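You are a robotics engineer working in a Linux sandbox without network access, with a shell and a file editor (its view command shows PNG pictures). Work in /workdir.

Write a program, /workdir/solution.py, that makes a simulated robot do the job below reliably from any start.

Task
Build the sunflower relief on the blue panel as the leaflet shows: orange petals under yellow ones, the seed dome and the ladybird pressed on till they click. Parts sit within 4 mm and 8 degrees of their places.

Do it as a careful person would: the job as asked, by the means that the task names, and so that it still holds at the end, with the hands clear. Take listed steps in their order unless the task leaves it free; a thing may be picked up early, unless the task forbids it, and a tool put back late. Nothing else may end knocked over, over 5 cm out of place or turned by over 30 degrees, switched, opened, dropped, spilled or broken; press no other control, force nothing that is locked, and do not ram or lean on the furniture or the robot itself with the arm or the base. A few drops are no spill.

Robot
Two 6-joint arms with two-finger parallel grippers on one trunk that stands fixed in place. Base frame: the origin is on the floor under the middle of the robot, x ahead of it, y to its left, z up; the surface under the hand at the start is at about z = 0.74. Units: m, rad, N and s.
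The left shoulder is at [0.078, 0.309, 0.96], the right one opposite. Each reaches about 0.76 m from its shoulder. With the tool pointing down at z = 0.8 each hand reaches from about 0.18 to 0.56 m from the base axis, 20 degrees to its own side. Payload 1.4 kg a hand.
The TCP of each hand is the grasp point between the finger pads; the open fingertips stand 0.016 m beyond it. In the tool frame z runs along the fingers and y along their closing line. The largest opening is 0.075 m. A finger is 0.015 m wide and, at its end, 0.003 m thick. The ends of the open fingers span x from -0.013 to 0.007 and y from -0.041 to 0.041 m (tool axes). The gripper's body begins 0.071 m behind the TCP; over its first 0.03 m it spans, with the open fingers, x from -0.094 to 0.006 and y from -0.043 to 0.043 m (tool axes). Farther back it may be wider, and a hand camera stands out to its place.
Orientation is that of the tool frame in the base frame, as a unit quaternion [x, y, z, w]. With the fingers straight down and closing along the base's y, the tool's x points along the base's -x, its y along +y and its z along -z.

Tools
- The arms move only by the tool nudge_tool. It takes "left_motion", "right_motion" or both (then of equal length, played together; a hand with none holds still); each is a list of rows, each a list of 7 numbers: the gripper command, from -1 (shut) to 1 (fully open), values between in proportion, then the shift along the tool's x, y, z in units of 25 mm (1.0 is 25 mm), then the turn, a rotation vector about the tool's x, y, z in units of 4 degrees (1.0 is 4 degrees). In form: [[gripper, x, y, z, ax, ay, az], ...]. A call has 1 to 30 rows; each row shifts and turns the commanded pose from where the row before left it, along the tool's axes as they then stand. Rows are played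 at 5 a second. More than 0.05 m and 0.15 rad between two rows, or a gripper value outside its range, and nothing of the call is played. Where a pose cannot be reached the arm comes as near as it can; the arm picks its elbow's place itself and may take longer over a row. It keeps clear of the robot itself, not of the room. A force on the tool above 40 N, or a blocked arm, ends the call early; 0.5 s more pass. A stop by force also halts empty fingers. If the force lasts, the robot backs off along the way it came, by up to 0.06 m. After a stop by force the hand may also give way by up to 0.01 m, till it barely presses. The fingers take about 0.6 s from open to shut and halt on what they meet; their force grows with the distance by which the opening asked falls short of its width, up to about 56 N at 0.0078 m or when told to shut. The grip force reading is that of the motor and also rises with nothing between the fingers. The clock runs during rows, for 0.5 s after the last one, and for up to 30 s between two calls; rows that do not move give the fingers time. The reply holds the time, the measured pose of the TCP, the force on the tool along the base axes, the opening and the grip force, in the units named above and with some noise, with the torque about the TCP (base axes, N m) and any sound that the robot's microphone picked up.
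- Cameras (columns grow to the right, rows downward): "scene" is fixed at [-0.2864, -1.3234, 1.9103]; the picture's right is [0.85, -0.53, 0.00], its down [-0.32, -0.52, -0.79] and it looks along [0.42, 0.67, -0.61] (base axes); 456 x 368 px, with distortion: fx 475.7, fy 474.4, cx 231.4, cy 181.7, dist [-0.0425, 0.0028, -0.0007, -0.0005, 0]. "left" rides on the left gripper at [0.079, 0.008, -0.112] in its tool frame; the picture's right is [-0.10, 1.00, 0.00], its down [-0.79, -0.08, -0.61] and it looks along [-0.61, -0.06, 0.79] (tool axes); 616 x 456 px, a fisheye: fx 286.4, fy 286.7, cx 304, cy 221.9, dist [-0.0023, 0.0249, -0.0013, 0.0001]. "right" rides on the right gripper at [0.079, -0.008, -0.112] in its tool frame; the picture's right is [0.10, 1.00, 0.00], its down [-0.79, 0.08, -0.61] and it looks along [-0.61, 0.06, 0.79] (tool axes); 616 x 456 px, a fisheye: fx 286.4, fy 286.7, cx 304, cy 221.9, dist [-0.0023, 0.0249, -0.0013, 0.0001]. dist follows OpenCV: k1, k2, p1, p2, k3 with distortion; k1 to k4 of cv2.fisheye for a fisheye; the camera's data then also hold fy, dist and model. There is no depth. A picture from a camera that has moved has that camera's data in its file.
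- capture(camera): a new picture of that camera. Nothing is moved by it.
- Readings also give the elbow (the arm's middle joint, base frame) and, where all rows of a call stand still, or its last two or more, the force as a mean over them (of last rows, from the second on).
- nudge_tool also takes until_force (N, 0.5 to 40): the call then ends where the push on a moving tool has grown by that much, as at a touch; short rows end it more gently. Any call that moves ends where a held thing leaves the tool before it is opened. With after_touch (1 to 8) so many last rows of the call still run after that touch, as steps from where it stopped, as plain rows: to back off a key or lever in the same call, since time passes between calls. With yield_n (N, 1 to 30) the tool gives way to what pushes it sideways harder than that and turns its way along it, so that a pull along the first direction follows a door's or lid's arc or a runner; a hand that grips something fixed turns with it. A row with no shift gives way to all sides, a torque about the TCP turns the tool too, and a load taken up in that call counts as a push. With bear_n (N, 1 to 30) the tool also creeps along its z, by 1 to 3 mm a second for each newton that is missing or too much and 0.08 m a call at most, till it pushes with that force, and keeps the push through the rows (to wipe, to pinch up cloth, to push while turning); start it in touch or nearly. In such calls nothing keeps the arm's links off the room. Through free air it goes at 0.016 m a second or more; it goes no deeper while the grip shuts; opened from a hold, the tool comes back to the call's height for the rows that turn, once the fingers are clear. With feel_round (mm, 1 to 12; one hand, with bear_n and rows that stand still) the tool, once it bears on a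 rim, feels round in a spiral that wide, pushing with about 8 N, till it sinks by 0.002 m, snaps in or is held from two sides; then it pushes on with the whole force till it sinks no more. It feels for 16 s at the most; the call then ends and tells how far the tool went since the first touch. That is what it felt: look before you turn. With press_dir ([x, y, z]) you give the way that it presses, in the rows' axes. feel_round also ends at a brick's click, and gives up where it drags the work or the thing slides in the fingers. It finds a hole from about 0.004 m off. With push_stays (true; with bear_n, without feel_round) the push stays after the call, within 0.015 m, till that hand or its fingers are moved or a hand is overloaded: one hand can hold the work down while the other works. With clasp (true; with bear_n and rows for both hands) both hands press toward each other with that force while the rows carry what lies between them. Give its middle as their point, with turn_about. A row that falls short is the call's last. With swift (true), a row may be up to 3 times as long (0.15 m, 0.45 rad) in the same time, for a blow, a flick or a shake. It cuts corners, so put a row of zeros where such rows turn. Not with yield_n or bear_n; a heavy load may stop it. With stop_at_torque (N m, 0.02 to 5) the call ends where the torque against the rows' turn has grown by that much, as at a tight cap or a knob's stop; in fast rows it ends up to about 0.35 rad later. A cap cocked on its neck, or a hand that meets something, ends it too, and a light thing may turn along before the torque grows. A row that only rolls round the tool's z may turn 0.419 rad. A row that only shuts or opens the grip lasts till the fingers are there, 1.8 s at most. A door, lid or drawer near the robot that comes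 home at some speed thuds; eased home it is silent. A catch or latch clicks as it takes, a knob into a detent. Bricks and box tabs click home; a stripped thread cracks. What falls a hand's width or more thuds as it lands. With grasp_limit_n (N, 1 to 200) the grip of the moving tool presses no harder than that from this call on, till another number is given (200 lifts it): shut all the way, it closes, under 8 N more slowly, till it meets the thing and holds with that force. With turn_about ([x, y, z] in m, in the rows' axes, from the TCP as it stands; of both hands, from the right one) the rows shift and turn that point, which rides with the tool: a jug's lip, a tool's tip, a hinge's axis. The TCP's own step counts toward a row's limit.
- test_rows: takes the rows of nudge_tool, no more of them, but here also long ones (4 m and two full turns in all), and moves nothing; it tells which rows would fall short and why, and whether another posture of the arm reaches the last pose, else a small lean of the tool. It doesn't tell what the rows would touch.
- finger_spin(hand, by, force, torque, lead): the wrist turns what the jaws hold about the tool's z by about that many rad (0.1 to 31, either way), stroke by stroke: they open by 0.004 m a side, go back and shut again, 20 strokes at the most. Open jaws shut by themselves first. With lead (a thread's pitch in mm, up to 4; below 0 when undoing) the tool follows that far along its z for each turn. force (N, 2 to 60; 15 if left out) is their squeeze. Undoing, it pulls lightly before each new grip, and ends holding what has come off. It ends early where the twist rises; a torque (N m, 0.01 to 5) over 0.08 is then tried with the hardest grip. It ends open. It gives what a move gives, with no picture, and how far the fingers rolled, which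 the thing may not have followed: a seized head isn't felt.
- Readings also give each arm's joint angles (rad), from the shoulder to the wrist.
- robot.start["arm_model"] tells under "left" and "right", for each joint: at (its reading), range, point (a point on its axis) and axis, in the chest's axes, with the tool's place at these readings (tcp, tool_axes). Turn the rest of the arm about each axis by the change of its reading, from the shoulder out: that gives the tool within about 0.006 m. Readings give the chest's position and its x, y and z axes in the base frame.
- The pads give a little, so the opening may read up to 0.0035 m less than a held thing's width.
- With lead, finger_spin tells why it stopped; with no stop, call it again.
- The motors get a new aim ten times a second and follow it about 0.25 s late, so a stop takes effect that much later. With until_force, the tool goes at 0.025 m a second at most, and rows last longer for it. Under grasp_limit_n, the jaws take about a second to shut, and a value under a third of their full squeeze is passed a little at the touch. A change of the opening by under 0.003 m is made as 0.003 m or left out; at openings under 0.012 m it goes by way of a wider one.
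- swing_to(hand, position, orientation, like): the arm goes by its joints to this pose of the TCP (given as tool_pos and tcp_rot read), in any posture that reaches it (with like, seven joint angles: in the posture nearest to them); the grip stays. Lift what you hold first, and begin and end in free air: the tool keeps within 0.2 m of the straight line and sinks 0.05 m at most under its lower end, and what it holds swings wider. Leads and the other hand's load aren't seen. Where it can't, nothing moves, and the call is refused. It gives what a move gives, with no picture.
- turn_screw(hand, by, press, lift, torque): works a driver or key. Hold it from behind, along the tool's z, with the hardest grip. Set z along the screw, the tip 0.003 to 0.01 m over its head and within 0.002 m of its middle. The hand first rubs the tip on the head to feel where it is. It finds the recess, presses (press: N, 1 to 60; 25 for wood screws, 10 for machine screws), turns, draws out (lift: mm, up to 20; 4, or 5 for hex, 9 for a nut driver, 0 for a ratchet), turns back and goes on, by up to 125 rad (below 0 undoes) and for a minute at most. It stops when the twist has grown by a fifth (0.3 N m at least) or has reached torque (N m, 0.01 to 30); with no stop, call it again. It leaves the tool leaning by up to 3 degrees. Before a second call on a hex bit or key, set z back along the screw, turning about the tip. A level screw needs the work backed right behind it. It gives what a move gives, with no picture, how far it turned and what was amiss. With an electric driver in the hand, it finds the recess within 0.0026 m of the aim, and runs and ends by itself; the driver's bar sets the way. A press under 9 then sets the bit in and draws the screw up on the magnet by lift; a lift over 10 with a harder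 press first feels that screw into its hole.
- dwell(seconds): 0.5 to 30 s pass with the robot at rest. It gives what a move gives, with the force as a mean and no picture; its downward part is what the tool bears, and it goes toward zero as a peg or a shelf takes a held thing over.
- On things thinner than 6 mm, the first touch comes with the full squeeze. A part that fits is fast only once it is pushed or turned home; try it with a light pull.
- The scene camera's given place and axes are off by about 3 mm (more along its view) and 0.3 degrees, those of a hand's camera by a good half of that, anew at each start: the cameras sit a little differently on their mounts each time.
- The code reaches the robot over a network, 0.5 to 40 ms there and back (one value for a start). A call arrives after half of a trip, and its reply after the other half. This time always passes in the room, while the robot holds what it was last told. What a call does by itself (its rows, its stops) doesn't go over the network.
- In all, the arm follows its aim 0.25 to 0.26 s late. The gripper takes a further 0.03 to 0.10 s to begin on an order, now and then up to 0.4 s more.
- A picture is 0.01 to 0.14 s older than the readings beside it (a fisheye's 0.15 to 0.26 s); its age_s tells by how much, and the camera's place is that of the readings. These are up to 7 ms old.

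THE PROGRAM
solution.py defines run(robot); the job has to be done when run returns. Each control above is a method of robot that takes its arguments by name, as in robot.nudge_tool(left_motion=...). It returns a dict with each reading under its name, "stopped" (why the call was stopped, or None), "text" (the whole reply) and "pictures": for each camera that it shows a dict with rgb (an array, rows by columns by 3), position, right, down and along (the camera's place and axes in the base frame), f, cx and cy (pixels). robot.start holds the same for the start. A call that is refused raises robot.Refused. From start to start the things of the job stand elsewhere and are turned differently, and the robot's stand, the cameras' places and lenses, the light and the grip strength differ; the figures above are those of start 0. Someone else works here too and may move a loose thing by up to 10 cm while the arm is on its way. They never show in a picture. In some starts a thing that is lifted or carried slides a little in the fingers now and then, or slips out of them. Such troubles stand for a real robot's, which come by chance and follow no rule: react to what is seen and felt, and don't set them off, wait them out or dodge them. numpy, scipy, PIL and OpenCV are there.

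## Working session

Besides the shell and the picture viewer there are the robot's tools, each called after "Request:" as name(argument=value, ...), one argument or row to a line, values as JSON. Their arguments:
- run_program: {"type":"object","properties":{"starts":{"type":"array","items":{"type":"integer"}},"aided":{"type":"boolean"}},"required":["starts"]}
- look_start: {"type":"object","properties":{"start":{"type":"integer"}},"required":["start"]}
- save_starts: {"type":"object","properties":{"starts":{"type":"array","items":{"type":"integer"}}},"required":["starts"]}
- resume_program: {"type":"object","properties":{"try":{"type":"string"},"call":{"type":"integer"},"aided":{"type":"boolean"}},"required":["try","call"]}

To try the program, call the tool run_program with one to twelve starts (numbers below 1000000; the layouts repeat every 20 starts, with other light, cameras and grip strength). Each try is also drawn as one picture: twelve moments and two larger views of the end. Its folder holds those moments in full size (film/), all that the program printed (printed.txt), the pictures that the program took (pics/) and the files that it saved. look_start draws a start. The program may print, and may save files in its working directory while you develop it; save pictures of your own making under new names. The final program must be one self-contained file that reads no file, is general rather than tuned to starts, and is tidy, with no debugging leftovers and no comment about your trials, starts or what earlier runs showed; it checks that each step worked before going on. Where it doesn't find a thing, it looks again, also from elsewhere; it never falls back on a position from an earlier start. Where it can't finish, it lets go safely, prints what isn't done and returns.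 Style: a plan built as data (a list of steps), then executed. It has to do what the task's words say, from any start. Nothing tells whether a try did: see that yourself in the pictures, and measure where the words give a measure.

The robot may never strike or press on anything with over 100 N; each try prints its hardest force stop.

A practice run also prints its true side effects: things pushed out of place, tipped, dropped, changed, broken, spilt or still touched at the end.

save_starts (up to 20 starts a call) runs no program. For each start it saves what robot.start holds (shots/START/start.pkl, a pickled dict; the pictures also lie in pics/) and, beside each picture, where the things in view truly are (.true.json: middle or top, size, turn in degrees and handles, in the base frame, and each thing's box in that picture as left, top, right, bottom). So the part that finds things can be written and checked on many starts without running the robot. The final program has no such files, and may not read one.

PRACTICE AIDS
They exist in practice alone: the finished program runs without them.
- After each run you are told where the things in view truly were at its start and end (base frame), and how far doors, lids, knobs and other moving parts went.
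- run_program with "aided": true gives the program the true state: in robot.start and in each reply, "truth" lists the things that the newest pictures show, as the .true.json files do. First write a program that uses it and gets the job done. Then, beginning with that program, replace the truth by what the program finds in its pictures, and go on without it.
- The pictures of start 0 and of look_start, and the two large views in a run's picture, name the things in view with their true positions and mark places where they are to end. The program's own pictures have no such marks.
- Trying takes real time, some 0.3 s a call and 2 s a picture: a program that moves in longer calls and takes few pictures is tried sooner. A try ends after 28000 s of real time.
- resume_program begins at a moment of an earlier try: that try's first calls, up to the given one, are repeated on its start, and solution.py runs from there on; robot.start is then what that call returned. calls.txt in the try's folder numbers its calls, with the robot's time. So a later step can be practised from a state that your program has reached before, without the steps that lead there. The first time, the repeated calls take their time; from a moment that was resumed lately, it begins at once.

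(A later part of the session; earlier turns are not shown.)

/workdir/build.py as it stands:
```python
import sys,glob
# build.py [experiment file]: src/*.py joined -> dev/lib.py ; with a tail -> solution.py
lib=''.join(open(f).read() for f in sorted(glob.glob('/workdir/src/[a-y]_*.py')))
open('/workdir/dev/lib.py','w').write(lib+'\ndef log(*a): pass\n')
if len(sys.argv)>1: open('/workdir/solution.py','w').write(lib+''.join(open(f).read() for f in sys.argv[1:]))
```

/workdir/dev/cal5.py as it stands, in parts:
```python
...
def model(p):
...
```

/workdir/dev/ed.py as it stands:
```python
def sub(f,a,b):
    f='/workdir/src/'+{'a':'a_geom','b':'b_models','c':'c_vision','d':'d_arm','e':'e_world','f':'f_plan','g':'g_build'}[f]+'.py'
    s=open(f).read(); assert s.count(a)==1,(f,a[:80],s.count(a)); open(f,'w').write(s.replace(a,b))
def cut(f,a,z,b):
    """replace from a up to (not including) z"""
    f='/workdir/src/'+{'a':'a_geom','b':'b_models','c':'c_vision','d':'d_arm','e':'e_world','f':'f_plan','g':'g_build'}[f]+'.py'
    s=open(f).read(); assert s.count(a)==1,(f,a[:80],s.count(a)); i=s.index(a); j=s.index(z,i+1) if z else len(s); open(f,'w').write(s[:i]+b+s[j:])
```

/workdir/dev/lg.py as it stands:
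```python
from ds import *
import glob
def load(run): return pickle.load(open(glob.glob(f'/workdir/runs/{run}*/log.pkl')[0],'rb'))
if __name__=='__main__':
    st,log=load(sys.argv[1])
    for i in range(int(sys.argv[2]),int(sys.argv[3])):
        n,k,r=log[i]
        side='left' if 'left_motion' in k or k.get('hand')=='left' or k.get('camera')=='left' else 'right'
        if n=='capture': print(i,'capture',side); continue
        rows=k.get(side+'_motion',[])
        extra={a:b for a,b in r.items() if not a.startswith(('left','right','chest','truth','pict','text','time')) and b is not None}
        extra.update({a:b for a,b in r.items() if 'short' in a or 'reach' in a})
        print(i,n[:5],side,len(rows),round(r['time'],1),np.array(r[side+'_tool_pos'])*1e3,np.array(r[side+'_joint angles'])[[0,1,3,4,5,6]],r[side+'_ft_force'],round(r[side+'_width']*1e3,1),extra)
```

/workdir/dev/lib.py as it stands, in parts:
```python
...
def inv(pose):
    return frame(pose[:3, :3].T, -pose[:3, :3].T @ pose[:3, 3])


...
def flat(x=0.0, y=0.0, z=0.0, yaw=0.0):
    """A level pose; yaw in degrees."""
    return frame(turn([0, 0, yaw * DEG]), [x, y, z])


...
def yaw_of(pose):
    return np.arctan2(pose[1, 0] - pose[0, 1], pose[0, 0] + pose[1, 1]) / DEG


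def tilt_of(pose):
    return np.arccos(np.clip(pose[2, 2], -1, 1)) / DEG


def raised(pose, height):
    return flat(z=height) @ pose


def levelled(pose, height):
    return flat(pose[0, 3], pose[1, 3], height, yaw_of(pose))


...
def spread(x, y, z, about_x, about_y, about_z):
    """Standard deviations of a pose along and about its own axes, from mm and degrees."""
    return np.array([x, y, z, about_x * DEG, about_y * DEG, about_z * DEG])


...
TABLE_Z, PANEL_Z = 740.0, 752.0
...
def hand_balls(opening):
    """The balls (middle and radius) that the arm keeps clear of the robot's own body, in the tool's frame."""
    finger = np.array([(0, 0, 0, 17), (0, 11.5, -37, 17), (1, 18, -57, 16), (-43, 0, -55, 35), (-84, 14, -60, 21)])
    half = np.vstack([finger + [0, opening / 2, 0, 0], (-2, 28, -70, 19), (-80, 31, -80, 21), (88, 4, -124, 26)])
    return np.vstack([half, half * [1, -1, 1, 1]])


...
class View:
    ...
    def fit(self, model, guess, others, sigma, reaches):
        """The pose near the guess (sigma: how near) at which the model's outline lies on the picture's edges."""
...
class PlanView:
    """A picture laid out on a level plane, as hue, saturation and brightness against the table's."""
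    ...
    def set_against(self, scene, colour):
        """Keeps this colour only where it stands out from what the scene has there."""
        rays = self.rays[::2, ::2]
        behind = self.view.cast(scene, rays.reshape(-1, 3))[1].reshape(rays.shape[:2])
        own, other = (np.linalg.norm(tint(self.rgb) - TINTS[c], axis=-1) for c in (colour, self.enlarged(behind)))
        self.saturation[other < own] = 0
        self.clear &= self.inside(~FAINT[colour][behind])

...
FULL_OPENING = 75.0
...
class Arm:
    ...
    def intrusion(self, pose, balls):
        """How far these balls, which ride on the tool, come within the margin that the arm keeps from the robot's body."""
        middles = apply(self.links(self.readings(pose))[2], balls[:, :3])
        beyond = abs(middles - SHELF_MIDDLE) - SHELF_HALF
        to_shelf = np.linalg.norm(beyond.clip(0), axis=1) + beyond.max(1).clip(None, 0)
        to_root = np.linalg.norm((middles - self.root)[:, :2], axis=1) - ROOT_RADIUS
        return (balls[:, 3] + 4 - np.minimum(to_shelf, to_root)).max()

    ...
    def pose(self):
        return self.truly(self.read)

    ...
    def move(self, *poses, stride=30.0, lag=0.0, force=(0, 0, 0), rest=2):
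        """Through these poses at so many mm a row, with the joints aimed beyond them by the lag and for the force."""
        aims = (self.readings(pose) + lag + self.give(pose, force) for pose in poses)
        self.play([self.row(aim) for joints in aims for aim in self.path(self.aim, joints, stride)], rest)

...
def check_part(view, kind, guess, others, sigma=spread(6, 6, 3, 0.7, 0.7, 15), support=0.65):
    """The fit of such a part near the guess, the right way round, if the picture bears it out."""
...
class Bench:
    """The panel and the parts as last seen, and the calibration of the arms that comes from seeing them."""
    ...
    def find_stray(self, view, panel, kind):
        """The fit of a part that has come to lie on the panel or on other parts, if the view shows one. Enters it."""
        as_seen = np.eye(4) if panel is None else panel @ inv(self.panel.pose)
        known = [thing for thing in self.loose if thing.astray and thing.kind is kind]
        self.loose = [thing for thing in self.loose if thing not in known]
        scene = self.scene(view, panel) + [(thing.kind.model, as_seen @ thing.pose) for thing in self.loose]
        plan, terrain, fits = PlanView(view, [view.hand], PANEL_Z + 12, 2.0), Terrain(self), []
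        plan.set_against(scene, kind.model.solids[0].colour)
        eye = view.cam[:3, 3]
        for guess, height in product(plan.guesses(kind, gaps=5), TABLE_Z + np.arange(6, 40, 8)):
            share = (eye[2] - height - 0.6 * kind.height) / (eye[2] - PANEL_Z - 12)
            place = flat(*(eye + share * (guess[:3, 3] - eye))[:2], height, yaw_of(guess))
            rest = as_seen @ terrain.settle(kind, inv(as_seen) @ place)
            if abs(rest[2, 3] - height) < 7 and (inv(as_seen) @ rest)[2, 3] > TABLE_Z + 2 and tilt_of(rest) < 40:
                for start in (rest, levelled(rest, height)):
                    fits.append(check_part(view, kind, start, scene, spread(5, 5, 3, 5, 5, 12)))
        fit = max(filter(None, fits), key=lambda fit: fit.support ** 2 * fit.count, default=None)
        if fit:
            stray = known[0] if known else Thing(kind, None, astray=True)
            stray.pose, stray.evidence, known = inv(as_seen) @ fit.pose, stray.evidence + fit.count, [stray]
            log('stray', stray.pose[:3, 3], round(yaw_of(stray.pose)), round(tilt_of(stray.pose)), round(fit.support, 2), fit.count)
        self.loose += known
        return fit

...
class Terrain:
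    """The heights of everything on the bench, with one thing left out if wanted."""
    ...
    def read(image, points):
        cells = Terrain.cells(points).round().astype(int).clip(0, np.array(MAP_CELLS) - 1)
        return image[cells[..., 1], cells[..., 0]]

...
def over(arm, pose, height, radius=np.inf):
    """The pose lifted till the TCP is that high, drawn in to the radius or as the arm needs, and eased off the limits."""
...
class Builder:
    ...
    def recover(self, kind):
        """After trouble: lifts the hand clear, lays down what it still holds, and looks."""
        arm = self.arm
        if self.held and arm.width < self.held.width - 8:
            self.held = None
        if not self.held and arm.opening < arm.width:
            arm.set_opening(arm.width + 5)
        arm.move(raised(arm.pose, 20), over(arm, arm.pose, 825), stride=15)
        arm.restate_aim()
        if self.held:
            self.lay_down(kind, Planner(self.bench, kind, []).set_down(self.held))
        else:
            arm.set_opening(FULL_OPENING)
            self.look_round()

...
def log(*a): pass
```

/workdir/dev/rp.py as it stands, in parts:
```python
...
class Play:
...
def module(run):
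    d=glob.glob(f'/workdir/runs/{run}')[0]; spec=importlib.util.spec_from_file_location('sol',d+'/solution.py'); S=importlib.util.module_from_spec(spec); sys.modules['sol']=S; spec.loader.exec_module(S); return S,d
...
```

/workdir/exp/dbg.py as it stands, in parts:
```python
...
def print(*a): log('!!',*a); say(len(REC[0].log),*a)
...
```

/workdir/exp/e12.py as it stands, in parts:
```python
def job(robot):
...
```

View /workdir/v/a.png

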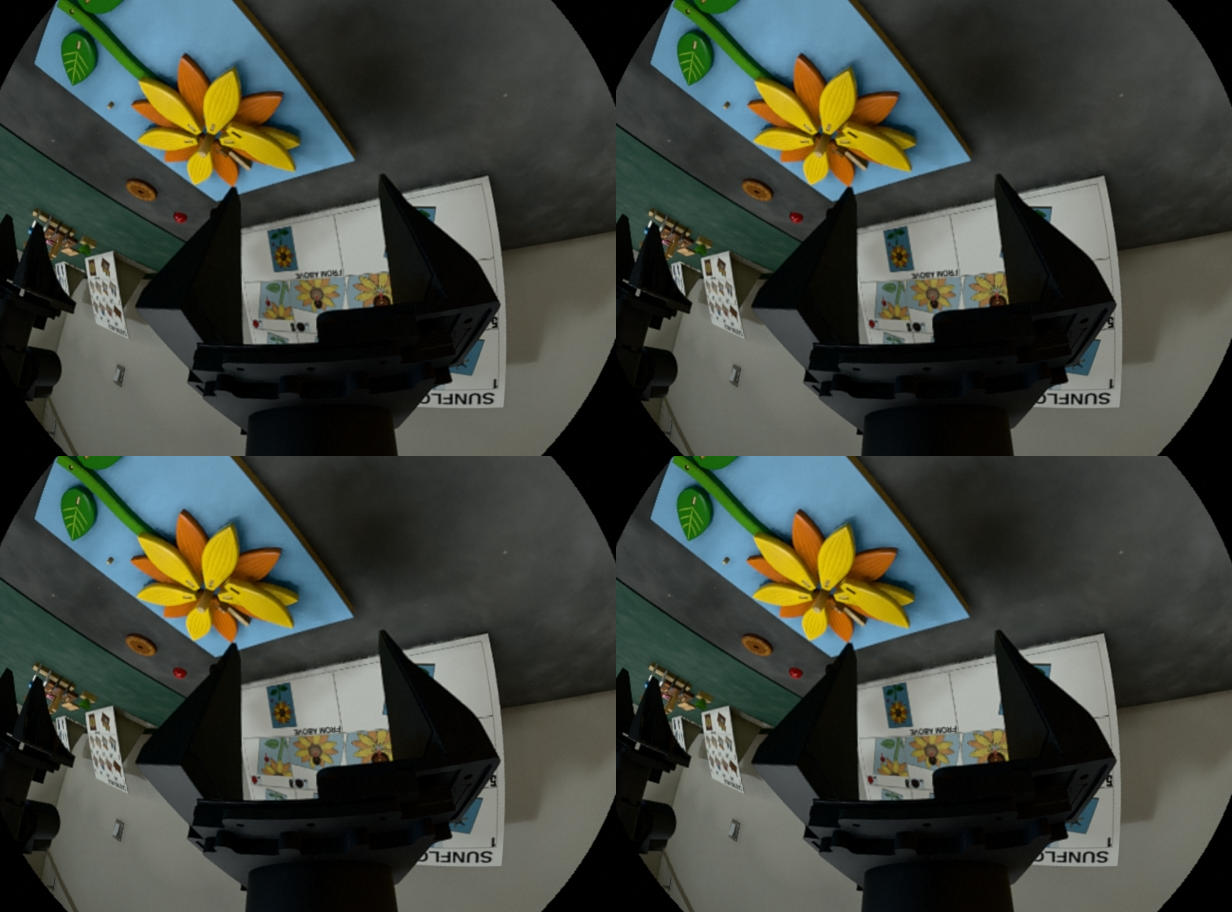

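```bash
cd /workdir/dev && export OMP_NUM_THREADS=1 OPENBLAS_NUM_THREADS=1 && cat > s9.py <<'E'
import rp,sys,pickle,numpy as np
run,stop=sys.argv[1],int(sys.argv[2])
S,d=rp.module(run); start,log=pickle.load(open(d+'/log.pkl','rb')); R=rp.Play(start,log,stop)
S.log=S.print=lambda *a:None
old=S.Bench.find_stray
def new(self,view,panel,kind):
    as_seen=np.eye(4) if panel is None else panel@S.inv(self.panel.pose)
    known=[t for t in self.loose if t.astray and t.kind is kind]
    scene=self.scene(view,panel)+[(t.kind.model,as_seen@t.pose) for t in self.loose if t not in known]
    out=[]
    for t in known:
        out.append(('known',t.pose[:3,3].round(1),round(S.yaw_of(t.pose)),round(S.tilt_of(t.pose))))
        for reaches in ((7,4,2,2),(12,7,4,2,2)):
          for dz in (0,7):
            f=view.fit(kind.model,S.raised(as_seen@t.pose,dz),scene,S.spread(5,5,4,5,5,12),reaches); p=S.inv(as_seen)@f.pose
            out.append((p[:3,3].round(1),round(S.yaw_of(p)),round(S.tilt_of(p)),round(f.support,2),f.count))
    r=old(self,view,panel,kind)
    if known:
        print(R.i,bool(r),*out,sep='\n   ')
        print('   truth',[(t['centre'],t['yaw'],t['tilt'],t['foot_top_z']) for t in log[R.i-1][2]['truth'] if t['name']==kind.name and np.hypot(*(np.array(t['centre'][:2])*1e3-known[0].pose[:2,3]))<20])
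    return r
S.Bench.find_stray=new
try: S.job(R)
except rp.Done: pass
E
(python s9.py 025_start1219 715 > /tmp/a.txt 2>&1 & python s9.py 025_start1300 880 > /tmp/b.txt 2>&1; wait); cat /tmp/a.txt /tmp/b.txt
```

```text
Traceback (most recent call last):
  File "/workdir/dev/s9.py", line 23, in <module>
    try: S.job(R)
         ~~~~~^^^
  File "/workdir/runs/025_start1219/solution.py", line 1843, in job
    _job(robot); b=BUILDERS[0]; arm=b.arms[0]; P=b.bench.panel.pose
    ~~~~^^^^^^^
  File "/workdir/runs/025_start1219/solution.py", line 1810, in run
    builder.do(step, seats)
    ~~~~~~~~~~^^^^^^^^^^^^^
  File "/workdir/runs/025_start1219/solution.py", line 1785, in do
    filled = getattr(self, move.action)(step, move)
  File "/workdir/runs/025_start1219/solution.py", line 1687, in seat
    self.hover(step, goal)
    ~~~~~~~~~~^^^^^^^^^^^^
  File "/workdir/runs/025_start1219/solution.py", line 1590, in hover
    view = arm.look()
  File "/workdir/runs/025_start1219/solution.py", line 818, in look
    view = View(self.call('capture', camera=self.side)['pictures'][self.side], self.gain)
                ~~~~~~~~~^^^^^^^^^^^^^^^^^^^^^^^^^^^^^
  File "/workdir/runs/025_start1219/solution.py", line 772, in call
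    return getattr(self.robot, control)(**arguments)
           ~~~~~~~~~~~~~~~~~~~~~~~~~~~~^^^^^^^^^^^^^
  File "/workdir/dev/rp.py", line 10, in f
    m,kk,r=s.log[s.i]; assert m==n,(s.i,m,n); s.i+=1; return r
                              ^^^^
AssertionError: (77, 'nudge_tool', 'capture')
Traceback (most recent call last):
  File "/workdir/dev/s9.py", line 23, in <module>
    try: S.job(R)
         ~~~~~^^^
  File "/workdir/runs/025_start1300/solution.py", line 1843, in job
    _job(robot); b=BUILDERS[0]; arm=b.arms[0]; P=b.bench.panel.pose
    ~~~~^^^^^^^
  File "/workdir/runs/025_start1300/solution.py", line 1810, in run
    builder.do(step, seats)
    ~~~~~~~~~~^^^^^^^^^^^^^
  File "/workdir/runs/025_start1300/solution.py", line 1785, in do
    filled = getattr(self, move.action)(step, move)
  File "/workdir/runs/025_start1300/solution.py", line 1687, in seat
    self.hover(step, goal)
    ~~~~~~~~~~^^^^^^^^^^^^
  File "/workdir/runs/025_start1300/solution.py", line 1590, in hover
    view = arm.look()
  File "/workdir/runs/025_start1300/solution.py", line 818, in look
    view = View(self.call('capture', camera=self.side)['pictures'][self.side], self.gain)
                ~~~~~~~~~^^^^^^^^^^^^^^^^^^^^^^^^^^^^^
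  File "/workdir/runs/025_start1300/solution.py", line 772, in call
    return getattr(self.robot, control)(**arguments)
           ~~~~~~~~~~~~~~~~~~~~~~~~~~~~^^^^^^^^^^^^^
  File "/workdir/dev/rp.py", line 10, in f
    m,kk,r=s.log[s.i]; assert m==n,(s.i,m,n); s.i+=1; return r
                              ^^^^
AssertionError: (97, 'nudge_tool', 'capture')
```

```bash
cd /workdir/dev && export OMP_NUM_THREADS=1 OPENBLAS_NUM_THREADS=1 && python - <<'E'
s=open('rp.py').read()
s=s.replace("s.i+=1; return r\n","s.i+=1\n            if s.i<len(s.log) and list(s.log[s.i][1].values())==[[[-1,0,0,0,0,0,0]]*2] and k!=kk: r=s.log[s.i][2]; s.i+=1\n            return r\n")
open('rp.py','w').write(s)
E
(python s9.py 025_start1219 715 > /tmp/a.txt 2>&1 & python s9.py 025_start1300 880 > /tmp/b.txt 2>&1; wait); tail -n 70 /tmp/a.txt /tmp/b.txt
```

```text
==> /tmp/a.txt <==
88
   True
   ('known', array([ 249.5, -293.2,  755.6]), -91, 12)
   (array([ 249.4, -293.7,  755.7]), -91, 14, 1.0, 105)
   (array([ 249.6, -292.9,  757.4]), -91, 14, 1.0, 107)
   (array([ 249.4, -293.7,  755.7]), -91, 14, 1.0, 105)
   (array([ 249.6, -292.9,  757.3]), -91, 14, 1.0, 107)
   truth []
Traceback (most recent call last):
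  File "/workdir/dev/s9.py", line 23, in <module>
    try: S.job(R)
         ~~~~~^^^
  File "/workdir/runs/025_start1219/solution.py", line 1843, in job
    _job(robot); b=BUILDERS[0]; arm=b.arms[0]; P=b.bench.panel.pose
    ~~~~^^^^^^^
  File "/workdir/runs/025_start1219/solution.py", line 1810, in run
    builder.do(step, seats)
    ~~~~~~~~~~^^^^^^^^^^^^^
  File "/workdir/runs/025_start1219/solution.py", line 1768, in do
    self.recover(kind)
    ~~~~~~~~~~~~^^^^^^
  File "/workdir/runs/025_start1219/solution.py", line 1754, in recover
    arm.restate_aim()
    ~~~~~~~~~~~~~~~^^
  File "/workdir/runs/025_start1219/solution.py", line 814, in restate_aim
    self.take(self.call('swing_to', hand=self.side, position=(self.aim[:3, 3] / 1e3).tolist(), like=list(self.angles),
              ~~~~~~~~~^^^^^^^^^^^^^^^^^^^^^^^^^^^^^^^^^^^^^^^^^^^^^^^^^^^^^^^^^^^^^^^^^^^^^^^^^^^^^^^^^^^^^^^^^^^^^^^
  File "/workdir/runs/025_start1219/solution.py", line 772, in call
    return getattr(self.robot, control)(**arguments)
           ~~~~~~~~~~~~~~~~~~~~~~~~~~~~^^^^^^^^^^^^^
  File "/workdir/dev/rp.py", line 10, in f
    m,kk,r=s.log[s.i]; assert m==n,(s.i,m,n); s.i+=1
                              ^^^^
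AssertionError: (565, 'nudge_tool', 'swing_to')

==> /tmp/b.txt <==
409
   True
   ('known', array([ 501.7, -109.5,  753.8]), 74, 2)
   (array([ 502.7, -110.5,  753.6]), 73, 2, 1.0, 101)
   (array([ 502.5, -111.6,  755.4]), 73, 2, 1.0, 100)
   (array([ 502.7, -110.5,  753.6]), 73, 2, 1.0, 101)
   (array([ 502.5, -111.6,  755.4]), 73, 2, 1.0, 100)
   truth [([0.51, -0.113, 0.756], 73.0, 0, [0.752, 0.761])]
780
   True
   ('known', array([ 580.2, -120.3,  762.4]), -1, 7)
   (array([ 584.8, -119.9,  758.4]), -1, 8, 0.95, 84)
   (array([ 583.3, -119.9,  759.9]), -1, 8, 0.97, 85)
   (array([ 584.8, -119.9,  758.4]), -1, 8, 0.95, 84)
   (array([ 583.4, -119.9,  759.9]), -1, 8, 0.97, 85)
   truth [([0.594, -0.125, 0.761], -2.0, 7, [0.751, 0.771])]
857
   False
   ('known', array([ 537.3, -191.4,  785.1]), 0, 29)
   (array([ 537.8, -189.9,  784.8]), -1, 29, 0.85, 60)
   (array([ 537.4, -189.8,  786. ]), -1, 29, 0.86, 61)
   (array([ 537.8, -189.9,  784.9]), 0, 29, 0.84, 59)
   (array([ 537.4, -189.8,  786. ]), -1, 29, 0.85, 62)
   truth []
866
   False
   ('known', array([ 537.1, -191.6,  785.3]), -4, 28)
   (array([ 537.9, -189.9,  784.8]), -4, 29, 0.87, 62)
   (array([ 537.5, -189.8,  786. ]), -3, 29, 0.87, 61)
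   (array([ 537.9, -189.9,  784.8]), -3, 29, 0.86, 61)
   (array([ 537.5, -189.8,  786. ]), -3, 29, 0.86, 61)
   truth []
875
   False
   ('known', array([ 537.1, -191.6,  785.3]), -4, 29)
   (array([ 537.9, -189.9,  784.9]), -6, 29, 0.84, 58)
   (array([ 537.5, -189.7,  786.1]), -2, 29, 0.86, 60)
   (array([ 537.9, -189.9,  784.9]), -6, 29, 0.84, 59)
   (array([ 537.5, -189.7,  786.1]), -2, 29, 0.87, 62)
   truth []
```

```bash
cd /workdir/dev && export OMP_NUM_THREADS=1 OPENBLAS_NUM_THREADS=1 && python - <<'E'
s=open('rp.py').read()
s=s.replace("m,kk,r=s.log[s.i]; assert","m,kk,r=s.log[s.i]\n            if n=='swing_to'!=m: raise RuntimeError('refused')\n            assert")
open('rp.py','w').write(s)
E
python s9.py 025_start1219 715 2>&1 | tail -n +8 | tail -60
```

```text
   truth []
621
   False
   ('known', array([ 432.6, -190.9,  768.9]), 14, 1)
   (array([ 431.8, -189.5,  770. ]), 14, 1, 0.92, 69)
   (array([ 431.1, -189.7,  772.3]), 14, 2, 0.99, 70)
   (array([ 431.7, -189.5,  770.1]), 14, 1, 0.92, 69)
   (array([ 431.2, -189.8,  772.3]), 15, 2, 0.92, 70)
   truth [([0.437, -0.192, 0.775], 14.0, 0, [0.77, 0.779]), ([0.432, -0.197, 0.766], 60.0, 0, [0.761, 0.77])]
650
   False
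   ('known', array([ 431.9, -190.4,  769.5]), 14, 1)
   (array([ 432.3, -189.6,  769.4]), 14, 3, 0.92, 67)
   (array([ 430.9, -189.9,  773. ]), 14, 2, 0.99, 69)
   (array([ 432.1, -189.5,  769.7]), 14, 1, 0.9, 66)
   (array([ 430.9, -189.9,  773.1]), 14, 2, 0.99, 70)
   truth [([0.437, -0.192, 0.775], 14.0, 0, [0.77, 0.779]), ([0.432, -0.197, 0.766], 60.0, 0, [0.761, 0.77])]
669
   False
   ('known', array([ 436.8, -191.6,  763.5]), 15, 2)
   (array([ 432.9, -189.1,  766.5]), 15, 2, 0.91, 53)
   (array([ 431.6, -189.7,  770.2]), 15, 1, 0.95, 57)
   (array([ 432.9, -189.1,  766.5]), 14, 2, 0.92, 54)
   (array([ 432. , -189.7,  769.4]), 14, 1, 0.95, 54)
   truth [([0.437, -0.192, 0.775], 14.0, 0, [0.77, 0.779]), ([0.432, -0.197, 0.766], 60.0, 0, [0.761, 0.77])]
690
   False
   ('known', array([ 433.4, -189.7,  768.1]), 15, 0)
   (array([ 431.9, -189.5,  769.6]), 15, 1, 0.97, 73)
   (array([ 431.4, -189.8,  771.7]), 15, 1, 0.95, 72)
   (array([ 431.9, -189.5,  769.6]), 15, 1, 0.97, 72)
   (array([ 431.5, -189.8,  771.2]), 15, 1, 0.96, 70)
   truth [([0.437, -0.192, 0.775], 14.0, 0, [0.77, 0.779]), ([0.432, -0.197, 0.766], 60.0, 0, [0.761, 0.77])]
711
   False
   ('known', array([ 433.6, -189.7,  767.9]), 15, 0)
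   (array([ 433.3, -189.4,  767.5]), 15, 2, 0.97, 72)
   (array([ 432.6, -189.7,  770. ]), 15, 4, 0.97, 71)
   (array([ 433.3, -189.4,  767.5]), 15, 2, 0.97, 72)
   (array([ 432.6, -189.7,  770. ]), 15, 4, 0.97, 71)
   truth [([0.437, -0.192, 0.775], 14.0, 0, [0.77, 0.779]), ([0.432, -0.197, 0.766], 60.0, 0, [0.761, 0.77])]
```

```bash
cd /workdir/dev && python lg.py 025_start1513 319 336 | cut -c1-220;  python lg.py 025_start1219 560 568 | cut -c1-220; python - <<'E'
import pickle
st,log=pickle.load(open('/workdir/runs/025_start1513/log.pkl','rb'))
for i in (322,324,326,328):
    print(i,[l for l in log[i][2]['text'].split('\n') if 'reach' in l or 'clear' in l])
E
```

```text
319 capture right
320 nudge right 21 506.0 [ 286.3 -455.   896.3] [-0.6   0.21  1.93  0.98  1.57 -0.02] [0.2, -1.0, -0.1] 74.5 {}
321 nudge left 3 507.3 [263.5 472.2 977.1] [-0.7   0.14  1.69  1.31  1.57  0.02] [-1.5, -0.2, -0.4] 35.7 {}
322 nudge left 30 514.0 [203.3 279.5 787.9] [ 0.69  0.41  2.48  0.66  1.89 -0.59] [-0.7, 0.0, 3.2] 35.7 {'left hand out of reach, approached as far as the arm can': "row 29 (row 29: the arm would meet the robot's body; s
323 dwell right 0 515.5 [ 286.3 -455.   896.4] [-0.6   0.21  1.93  0.98  1.57 -0.02] [-0.7, 0.2, -0.9] 74.5 {}
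324 nudge left 5 516.2 [202.7 280.1 788.6] [ 0.69  0.41  2.48  0.66  1.89 -0.59] [-0.2, 0.0, -0.4] 35.7 {'left hand out of reach, approached as far as the arm can': "row 1 (row 1: the arm would meet the robot's body; sho
325 dwell right 0 517.7 [ 286.2 -455.   896.4] [-0.6   0.21  1.93  0.98  1.57 -0.02] [-0.1, -1.2, -0.4] 74.5 {}
326 nudge left 5 518.5 [202.7 280.1 788.5] [ 0.69  0.41  2.48  0.66  1.89 -0.59] [-0.2, -0.3, -0.9] 35.7 {'left hand out of reach, approached as far as the arm can': "row 1 (row 1: the arm would meet the robot's body; sh
327 dwell right 0 520.0 [ 286.2 -455.   896.4] [-0.6   0.21  1.93  0.98  1.57 -0.02] [0.6, 0.6, -0.4] 74.5 {}
328 nudge left 5 520.7 [202.2 280.2 789.7] [ 0.69  0.41  2.48  0.67  1.89 -0.59] [0.1, 1.6, 1.0] 35.7 {'left hand out of reach, approached as far as the arm can': "row 1 (row 1: the arm would meet the robot's body; short
329 dwell right 0 522.2 [ 286.2 -455.   896.4] [-0.6   0.21  1.93  0.98  1.57 -0.02] [0.9, -0.8, -0.2] 74.5 {}
330 nudge left 5 523.7 [200.9 281.7 819.2] [ 0.69  0.29  2.46  0.81  1.89 -0.59] [0.3, -0.1, -1.1] 35.7 {}
331 swing left 0 524.4 [200.9 281.7 819. ] [ 0.69  0.29  2.46  0.81  1.89 -0.59] [-0.1, -0.4, 0.3] 35.7 {}
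332 nudge left 3 525.8 [212.5 281.4 821.2] [ 0.69  0.29  2.45  0.79  1.94 -0.61] [3.5, 0.7, 2.0] 74.2 {}
333 capture left
334 nudge left 23 532.2 [396.  -95.9 881.9] [0.83 0.76 1.19 0.75 1.56 0.43] [-2.0, 2.6, 0.2] 74.7 {}
335 capture left
560 capture right
561 nudge right 9 853.8 [229.4   5.4 778. ] [ 1.18  0.78  1.61  0.88  1.68 -0.53] [-0.1, -0.4, 0.2] 47.1 {'right hand out of reach, approached as far as the arm can': "row 3 (row 3: the arm would meet the robot's body; s
562 dwell right 0 855.3 [229.4   5.4 777.9] [ 1.18  0.78  1.61  0.88  1.68 -0.53] [-0.3, 0.2, 0.0] 47.1 {}
563 nudge right 3 856.4 [229.1   4.6 776.3] [ 1.18  0.79  1.61  0.88  1.68 -0.54] [-0.8, -1.4, 0.2] 52.0 {}
564 nudge right 7 858.3 [228.1   1.9 818.6] [ 1.18  0.71  1.57  1.02  1.68 -0.54] [-0.6, -0.1, -1.8] 52.0 {}
565 nudge right 6 860.0 [229.2   4.3 830.9] [ 1.18  0.68  1.55  1.04  1.68 -0.54] [0.1, 0.2, 0.4] 52.0 {}
566 swing right 0 860.7 [229.5   4.  831.5] [ 1.18  0.68  1.55  1.04  1.68 -0.54] [0.0, 0.1, 0.6] 52.0 {}
567 nudge right 3 862.0 [229.5   3.9 831.4] [ 1.18  0.68  1.55  1.04  1.68 -0.54] [0.0, 0.1, -0.1] 74.9 {}
322 ["left hand out of reach, approached as far as the arm can: row 29 (row 29: the arm would meet the robot's body; short by 0.007 m and 0.0 rad)"]
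324 ["left hand out of reach, approached as far as the arm can: row 1 (row 1: the arm would meet the robot's body; short by 0.008 m and 0.0 rad)"]
326 ["left hand out of reach, approached as far as the arm can: row 1 (row 1: the arm would meet the robot's body; short by 0.01 m and 0.0 rad)"]
328 ["left hand out of reach, approached as far as the arm can: row 1 (row 1: the arm would meet the robot's body; short by 0.008 m and 0.0 rad)"]
```

```bash
cd /workdir/dev && python - <<'E'
from ed import *
sub('e',"""        plan, terrain, fits = PlanView(view, [view.hand], PANEL_Z + 12, 2.0), Terrain(self), []
        plan.set_against(scene, kind.model.solids[0].colour)
        eye = view.cam[:3, 3]
""","""        plan, terrain = PlanView(view, [view.hand], PANEL_Z + 12, 2.0), Terrain(self)
        plan.set_against(scene, kind.model.solids[0].colour)
        eye, starts = view.cam[:3, 3], [raised(as_seen @ thing.pose, rise) for thing in known for rise in (0, 5)]
""")
sub('e',"""                for start in (rest, levelled(rest, height)):
                    fits.append(check_part(view, kind, start, scene, spread(5, 5, 3, 5, 5, 12)))
""","""                starts += [rest, levelled(rest, height)]
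        fits = (check_part(view, kind, start, scene, spread(5, 5, 3, 5, 5, 12)) for start in starts)
""")
sub('g',"""        arm.move(raised(arm.pose, 20), over(arm, arm.pose, 825), stride=15)
""","""        lifted = over(arm, arm.pose, 825)
        off_body = flat(max(0, 8 + arm.intrusion(lifted, hand_balls(FULL_OPENING))))
        arm.move(off_body @ raised(arm.pose, 20), off_body @ lifted, stride=15)
""")
E
grep -n "log(" ../src/*.py
```

```text
../src/c_vision.py:19:    return np.concatenate([(rgb + 4) / total, 0.09 * np.log(total)], -1)
../src/c_vision.py:111:        light = np.log(rgb[..., 1:].sum(-1).clip(0) + 7)
../src/c_vision.py:172:        light = np.log(rgb.sum(-1).mean(1) + 10)
../src/d_arm.py:154:        log('feel', str(reply['stopped'])[30:90], [v for k, v in reply.items() if 'first touch' in k])
../src/e_world.py:75:        log('panel', round(fit.support, 2), fit.count)
../src/e_world.py:169:            log('stray', stray.pose[:3, 3], round(yaw_of(stray.pose)), round(tilt_of(stray.pose)), round(fit.support, 2), fit.count)
../src/g_build.py:127:        log('down', six(inv(tool @ inv(take.grip)) @ arm.pose @ inv(take.grip)), arm.force)
../src/g_build.py:146:        log('hand', six(inv(expected) @ fit.pose), round(fit.support, 2), fit.count, round(self.arm.width, 1))
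../src/g_build.py:151:            log('slid?', six(inv(expected) @ slid.pose), round(slid.support, 2), slid.count)
../src/g_build.py:190:        log('miss', miss.ravel(), round(fit.support, 2), fit.count, self.arm.force)
../src/g_build.py:250:        log('left', six(off), round(fit.support, 2), fit.count)
../src/g_build.py:274:            log('press', force, arm.pose[:3, 3] - tool[:3, 3], arm.force, arm.clicked)
../src/g_build.py:330:        log('shifted', shift, arm.pose[:3, 3] - tool[:3, 3], arm.force)
../src/g_build.py:351:        log('touch', arm.pose[:3, 3] - tool[:3, 3], arm.force)
../src/g_build.py:353:        log('pulled', shift, arm.pose[:3, 3] - way[-1][:3, 3], arm.force)
../src/g_build.py:391:                    log('search', kind.name)
../src/g_build.py:398:                log('==', kind.name, move.action, move.take.arm.side, move.way, round(move.take.cost, 2), round(move.leave.cost, 2), move.take.pose[:2, 3], move.leave.pose[:2, 3])
```

```bash
cd /workdir && cat > final.py <<'E'
import re,glob
s=''.join(open(f).read() for f in sorted(glob.glob('/workdir/src/[a-y]_*.py')))
s=re.sub(r'(?m)^ +log\(.*\n','',s)
s=re.sub(r'\n+(# -{64} )',r'\n\n\n\1',s)
open('/workdir/solution.py','w').write(s.rstrip()+'\n')
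E
python build.py && python final.py && wc solution.py && (python -m pyflakes solution.py || true); python - <<'E'
import ast,re,collections
s=open('/workdir/solution.py').read(); t=ast.parse(s)
# unused locals / names
for f in ast.walk(t):
    if isinstance(f,ast.FunctionDef):
        st={n.id for n in ast.walk(f) if isinstance(n,ast.Name) and isinstance(n.ctx,ast.Store)}|{a.arg for a in f.args.args}
        ld={n.id for n in ast.walk(f) if isinstance(n,ast.Name) and isinstance(n.ctx,ast.Load)}
        u=st-ld-{'_','self'}
        if u: print(f.name,u)
words=collections.Counter(re.findall(r'\w+',s))
for f in ast.walk(t):
    if isinstance(f,(ast.FunctionDef,ast.ClassDef)) and words[f.name]<2: print('unused',f.name)
for n in t.body:
    if isinstance(n,ast.Assign):
        for m in ast.walk(n):
            if isinstance(m,ast.Name) and isinstance(m.ctx,ast.Store) and words[m.id]<2: print('unused',m.id)
at=collections.Counter((n.attr,type(n.ctx).__name__) for n in ast.walk(t) if isinstance(n,ast.Attribute))
print([a for a,c in at if c=='Store' and not at[a,'Load']])
print(max(map(len,s.split('\n'))),sum(len(l)>125 for l in s.split('\n')))
E
grep -n "#" solution.py | cut -c1-170
```

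```text
 1802 11542 95093 solution.py
shift {'step'}
drag {'step'}
unused run
['force']
132 10
19:# ---------------------------------------------------------------- geometry
88:# ---------------------------------------------------------------- models
175:# The panel's frame: the middle of its face, x toward the flower.
267:TIP_EXTRA = 1.8  # the fingers touch this much beyond their visible ends
358:# ---------------------------------------------------------------- vision
380:FAINT = np.eye(len(COLOURS), dtype=bool)  # pairs of colours between which no edge can be relied on
383:SWELL = 0.5  # px by which light and blur may widen or narrow all that a picture shows
385:# A fitted pose, its information matrix, and the share and the number of outline points that bear it out.
386:# Where next to nothing of the outline can be seen, the guess stands: full support, but no count.
449:        # In deep shade the darker side takes on the hue of the lighter one, and only the brightness tells them apart.
651:# ---------------------------------------------------------------- arms
653:# Joints, the same for both arms: heading, shoulder, elbow, wrist pitch, wrist lean and roll.
658:STIFFNESS = np.array([80e3, 80e3, 80e3, 10e3, 10e3, 10e3])  # N mm per rad
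660:SHELF_MIDDLE, SHELF_HALF, ROOT_RADIUS = np.array([0, 0, 825.5]), np.array([154, 428, 28]), 60  # the robot's own body
677:        self.errors = np.zeros(7)  # of the six joint readings and of the height
678:        self.gain = np.ones(3, np.float32)  # of the camera's colours
828:# ---------------------------------------------------------------- what lies where
856:# A thing as one picture had it: the arm and its reading, the thing's pose from the camera and how sure that is.
889:        self.accounted = []  # the things that the survey's pictures are known to show
1124:        self.wary = np.maximum(heights, TABLE_Z + 1.25 * (bench.clutter - TABLE_Z))  # thin tops escape the pictures
1159:# ---------------------------------------------------------------- choosing moves and routes
1161:# A way for an arm to hold a part at a pose. grip: the tool's pose in the part's frame. seat: where it is seated, if so.
1163:# action: the builder's method that takes the thing from one hold to the other. way: the number of the arm and the grip.
1166:GAPS, SNUG, SHUT = (8, 6, 4, 2.5), (2.5,), (0.1,)  # beside each open finger: to take a part, to leave it, to press
1169:RAKES = ((0, 35, 0), (0, 45, 0), (0, 45, 60), (0, 55, 90), (0, 60, 90), (20, 50, 70), (-20, 50, 70))  # turn, pitch and roll
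1386:# ---------------------------------------------------------------- the job
1388:# seats: the parts' poses in the panel's frame. peg: how far what they go on stands above the seat.
1400:# Postures as Arm.posture takes them.
1414:        self.arm = None  # the one that is at work
1415:        self.held = None  # its hold, while it has a part
1416:        self.anchor = None  # the grip as it was taken or was last seen to have slid to
1417:        self.panel = None  # the panel's pose as its last picture had it
1419:    # -------- getting about
1476:    # -------- taking and leaving parts
1558:    # -------- seating parts
1670:    # -------- the moves
python3.13: No module named pyflakes
```

```bash
cd /workdir && sed -i "s|^s=re.sub(r'(?m)^ +log.*|s=re.sub(r'(?m)^ +(log\\\\(\|self.force = ).*\\\\n','',s)|" final.py && cat final.py && python final.py && grep -n "force" solution.py | cut -c1-150 && python -c "import solution" && md5sum solution.py
```

```text
import re,glob
s=''.join(open(f).read() for f in sorted(glob.glob('/workdir/src/[a-y]_*.py')))
s=re.sub(r'(?m)^ +(log\(|self.force = ).*\n','',s)
s=re.sub(r'\n+(# -{64} )',r'\n\n\n\1',s)
open('/workdir/solution.py','w').write(s.rstrip()+'\n')
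786:    def give(self, pose, force):
787:        """How far the soft joints have to be aimed beyond this pose for the fingertips to exert this force (N)."""
790:        return (tips[:6] - apply(self.posed(joints), [0, 0, 17])) @ force / 1e-4 / STIFFNESS
792:    def move(self, *poses, stride=30.0, lag=0.0, force=(0, 0, 0), rest=2):
793:        """Through these poses at so many mm a row, with the joints aimed beyond them by the lag and for the force."""
794:        aims = (self.readings(pose) + lag + self.give(pose, force) for pose in poses)
1607:        arm.move(tool(peg - 5), stride=2.5, lag=lag, force=(0, 0, -4), rest=3)
1609:            arm.move(tool(0), stride=3, lag=lag, force=(0, 0, -3), rest=3)
1649:        for force in (4, 10, 16, 22, 28, 34) if step.clicks else (4, 8):
1650:            arm.move(tool, stride=4, lag=lag, force=(0, 0, -force), rest=3)
1705:        arm.move(frame(pos=shift) @ tool, stride=4, lag=arm.lag, force=3 * unit(shift), rest=3)
1725:        arm.move(tool, stride=5, lag=lag, force=(0, 0, -4))
1726:        arm.move(*way, stride=8, force=2 * unit(shift) - [0, 0, 4.3], rest=3)
341069e3f12d299256df0296e8e47466  solution.py
```

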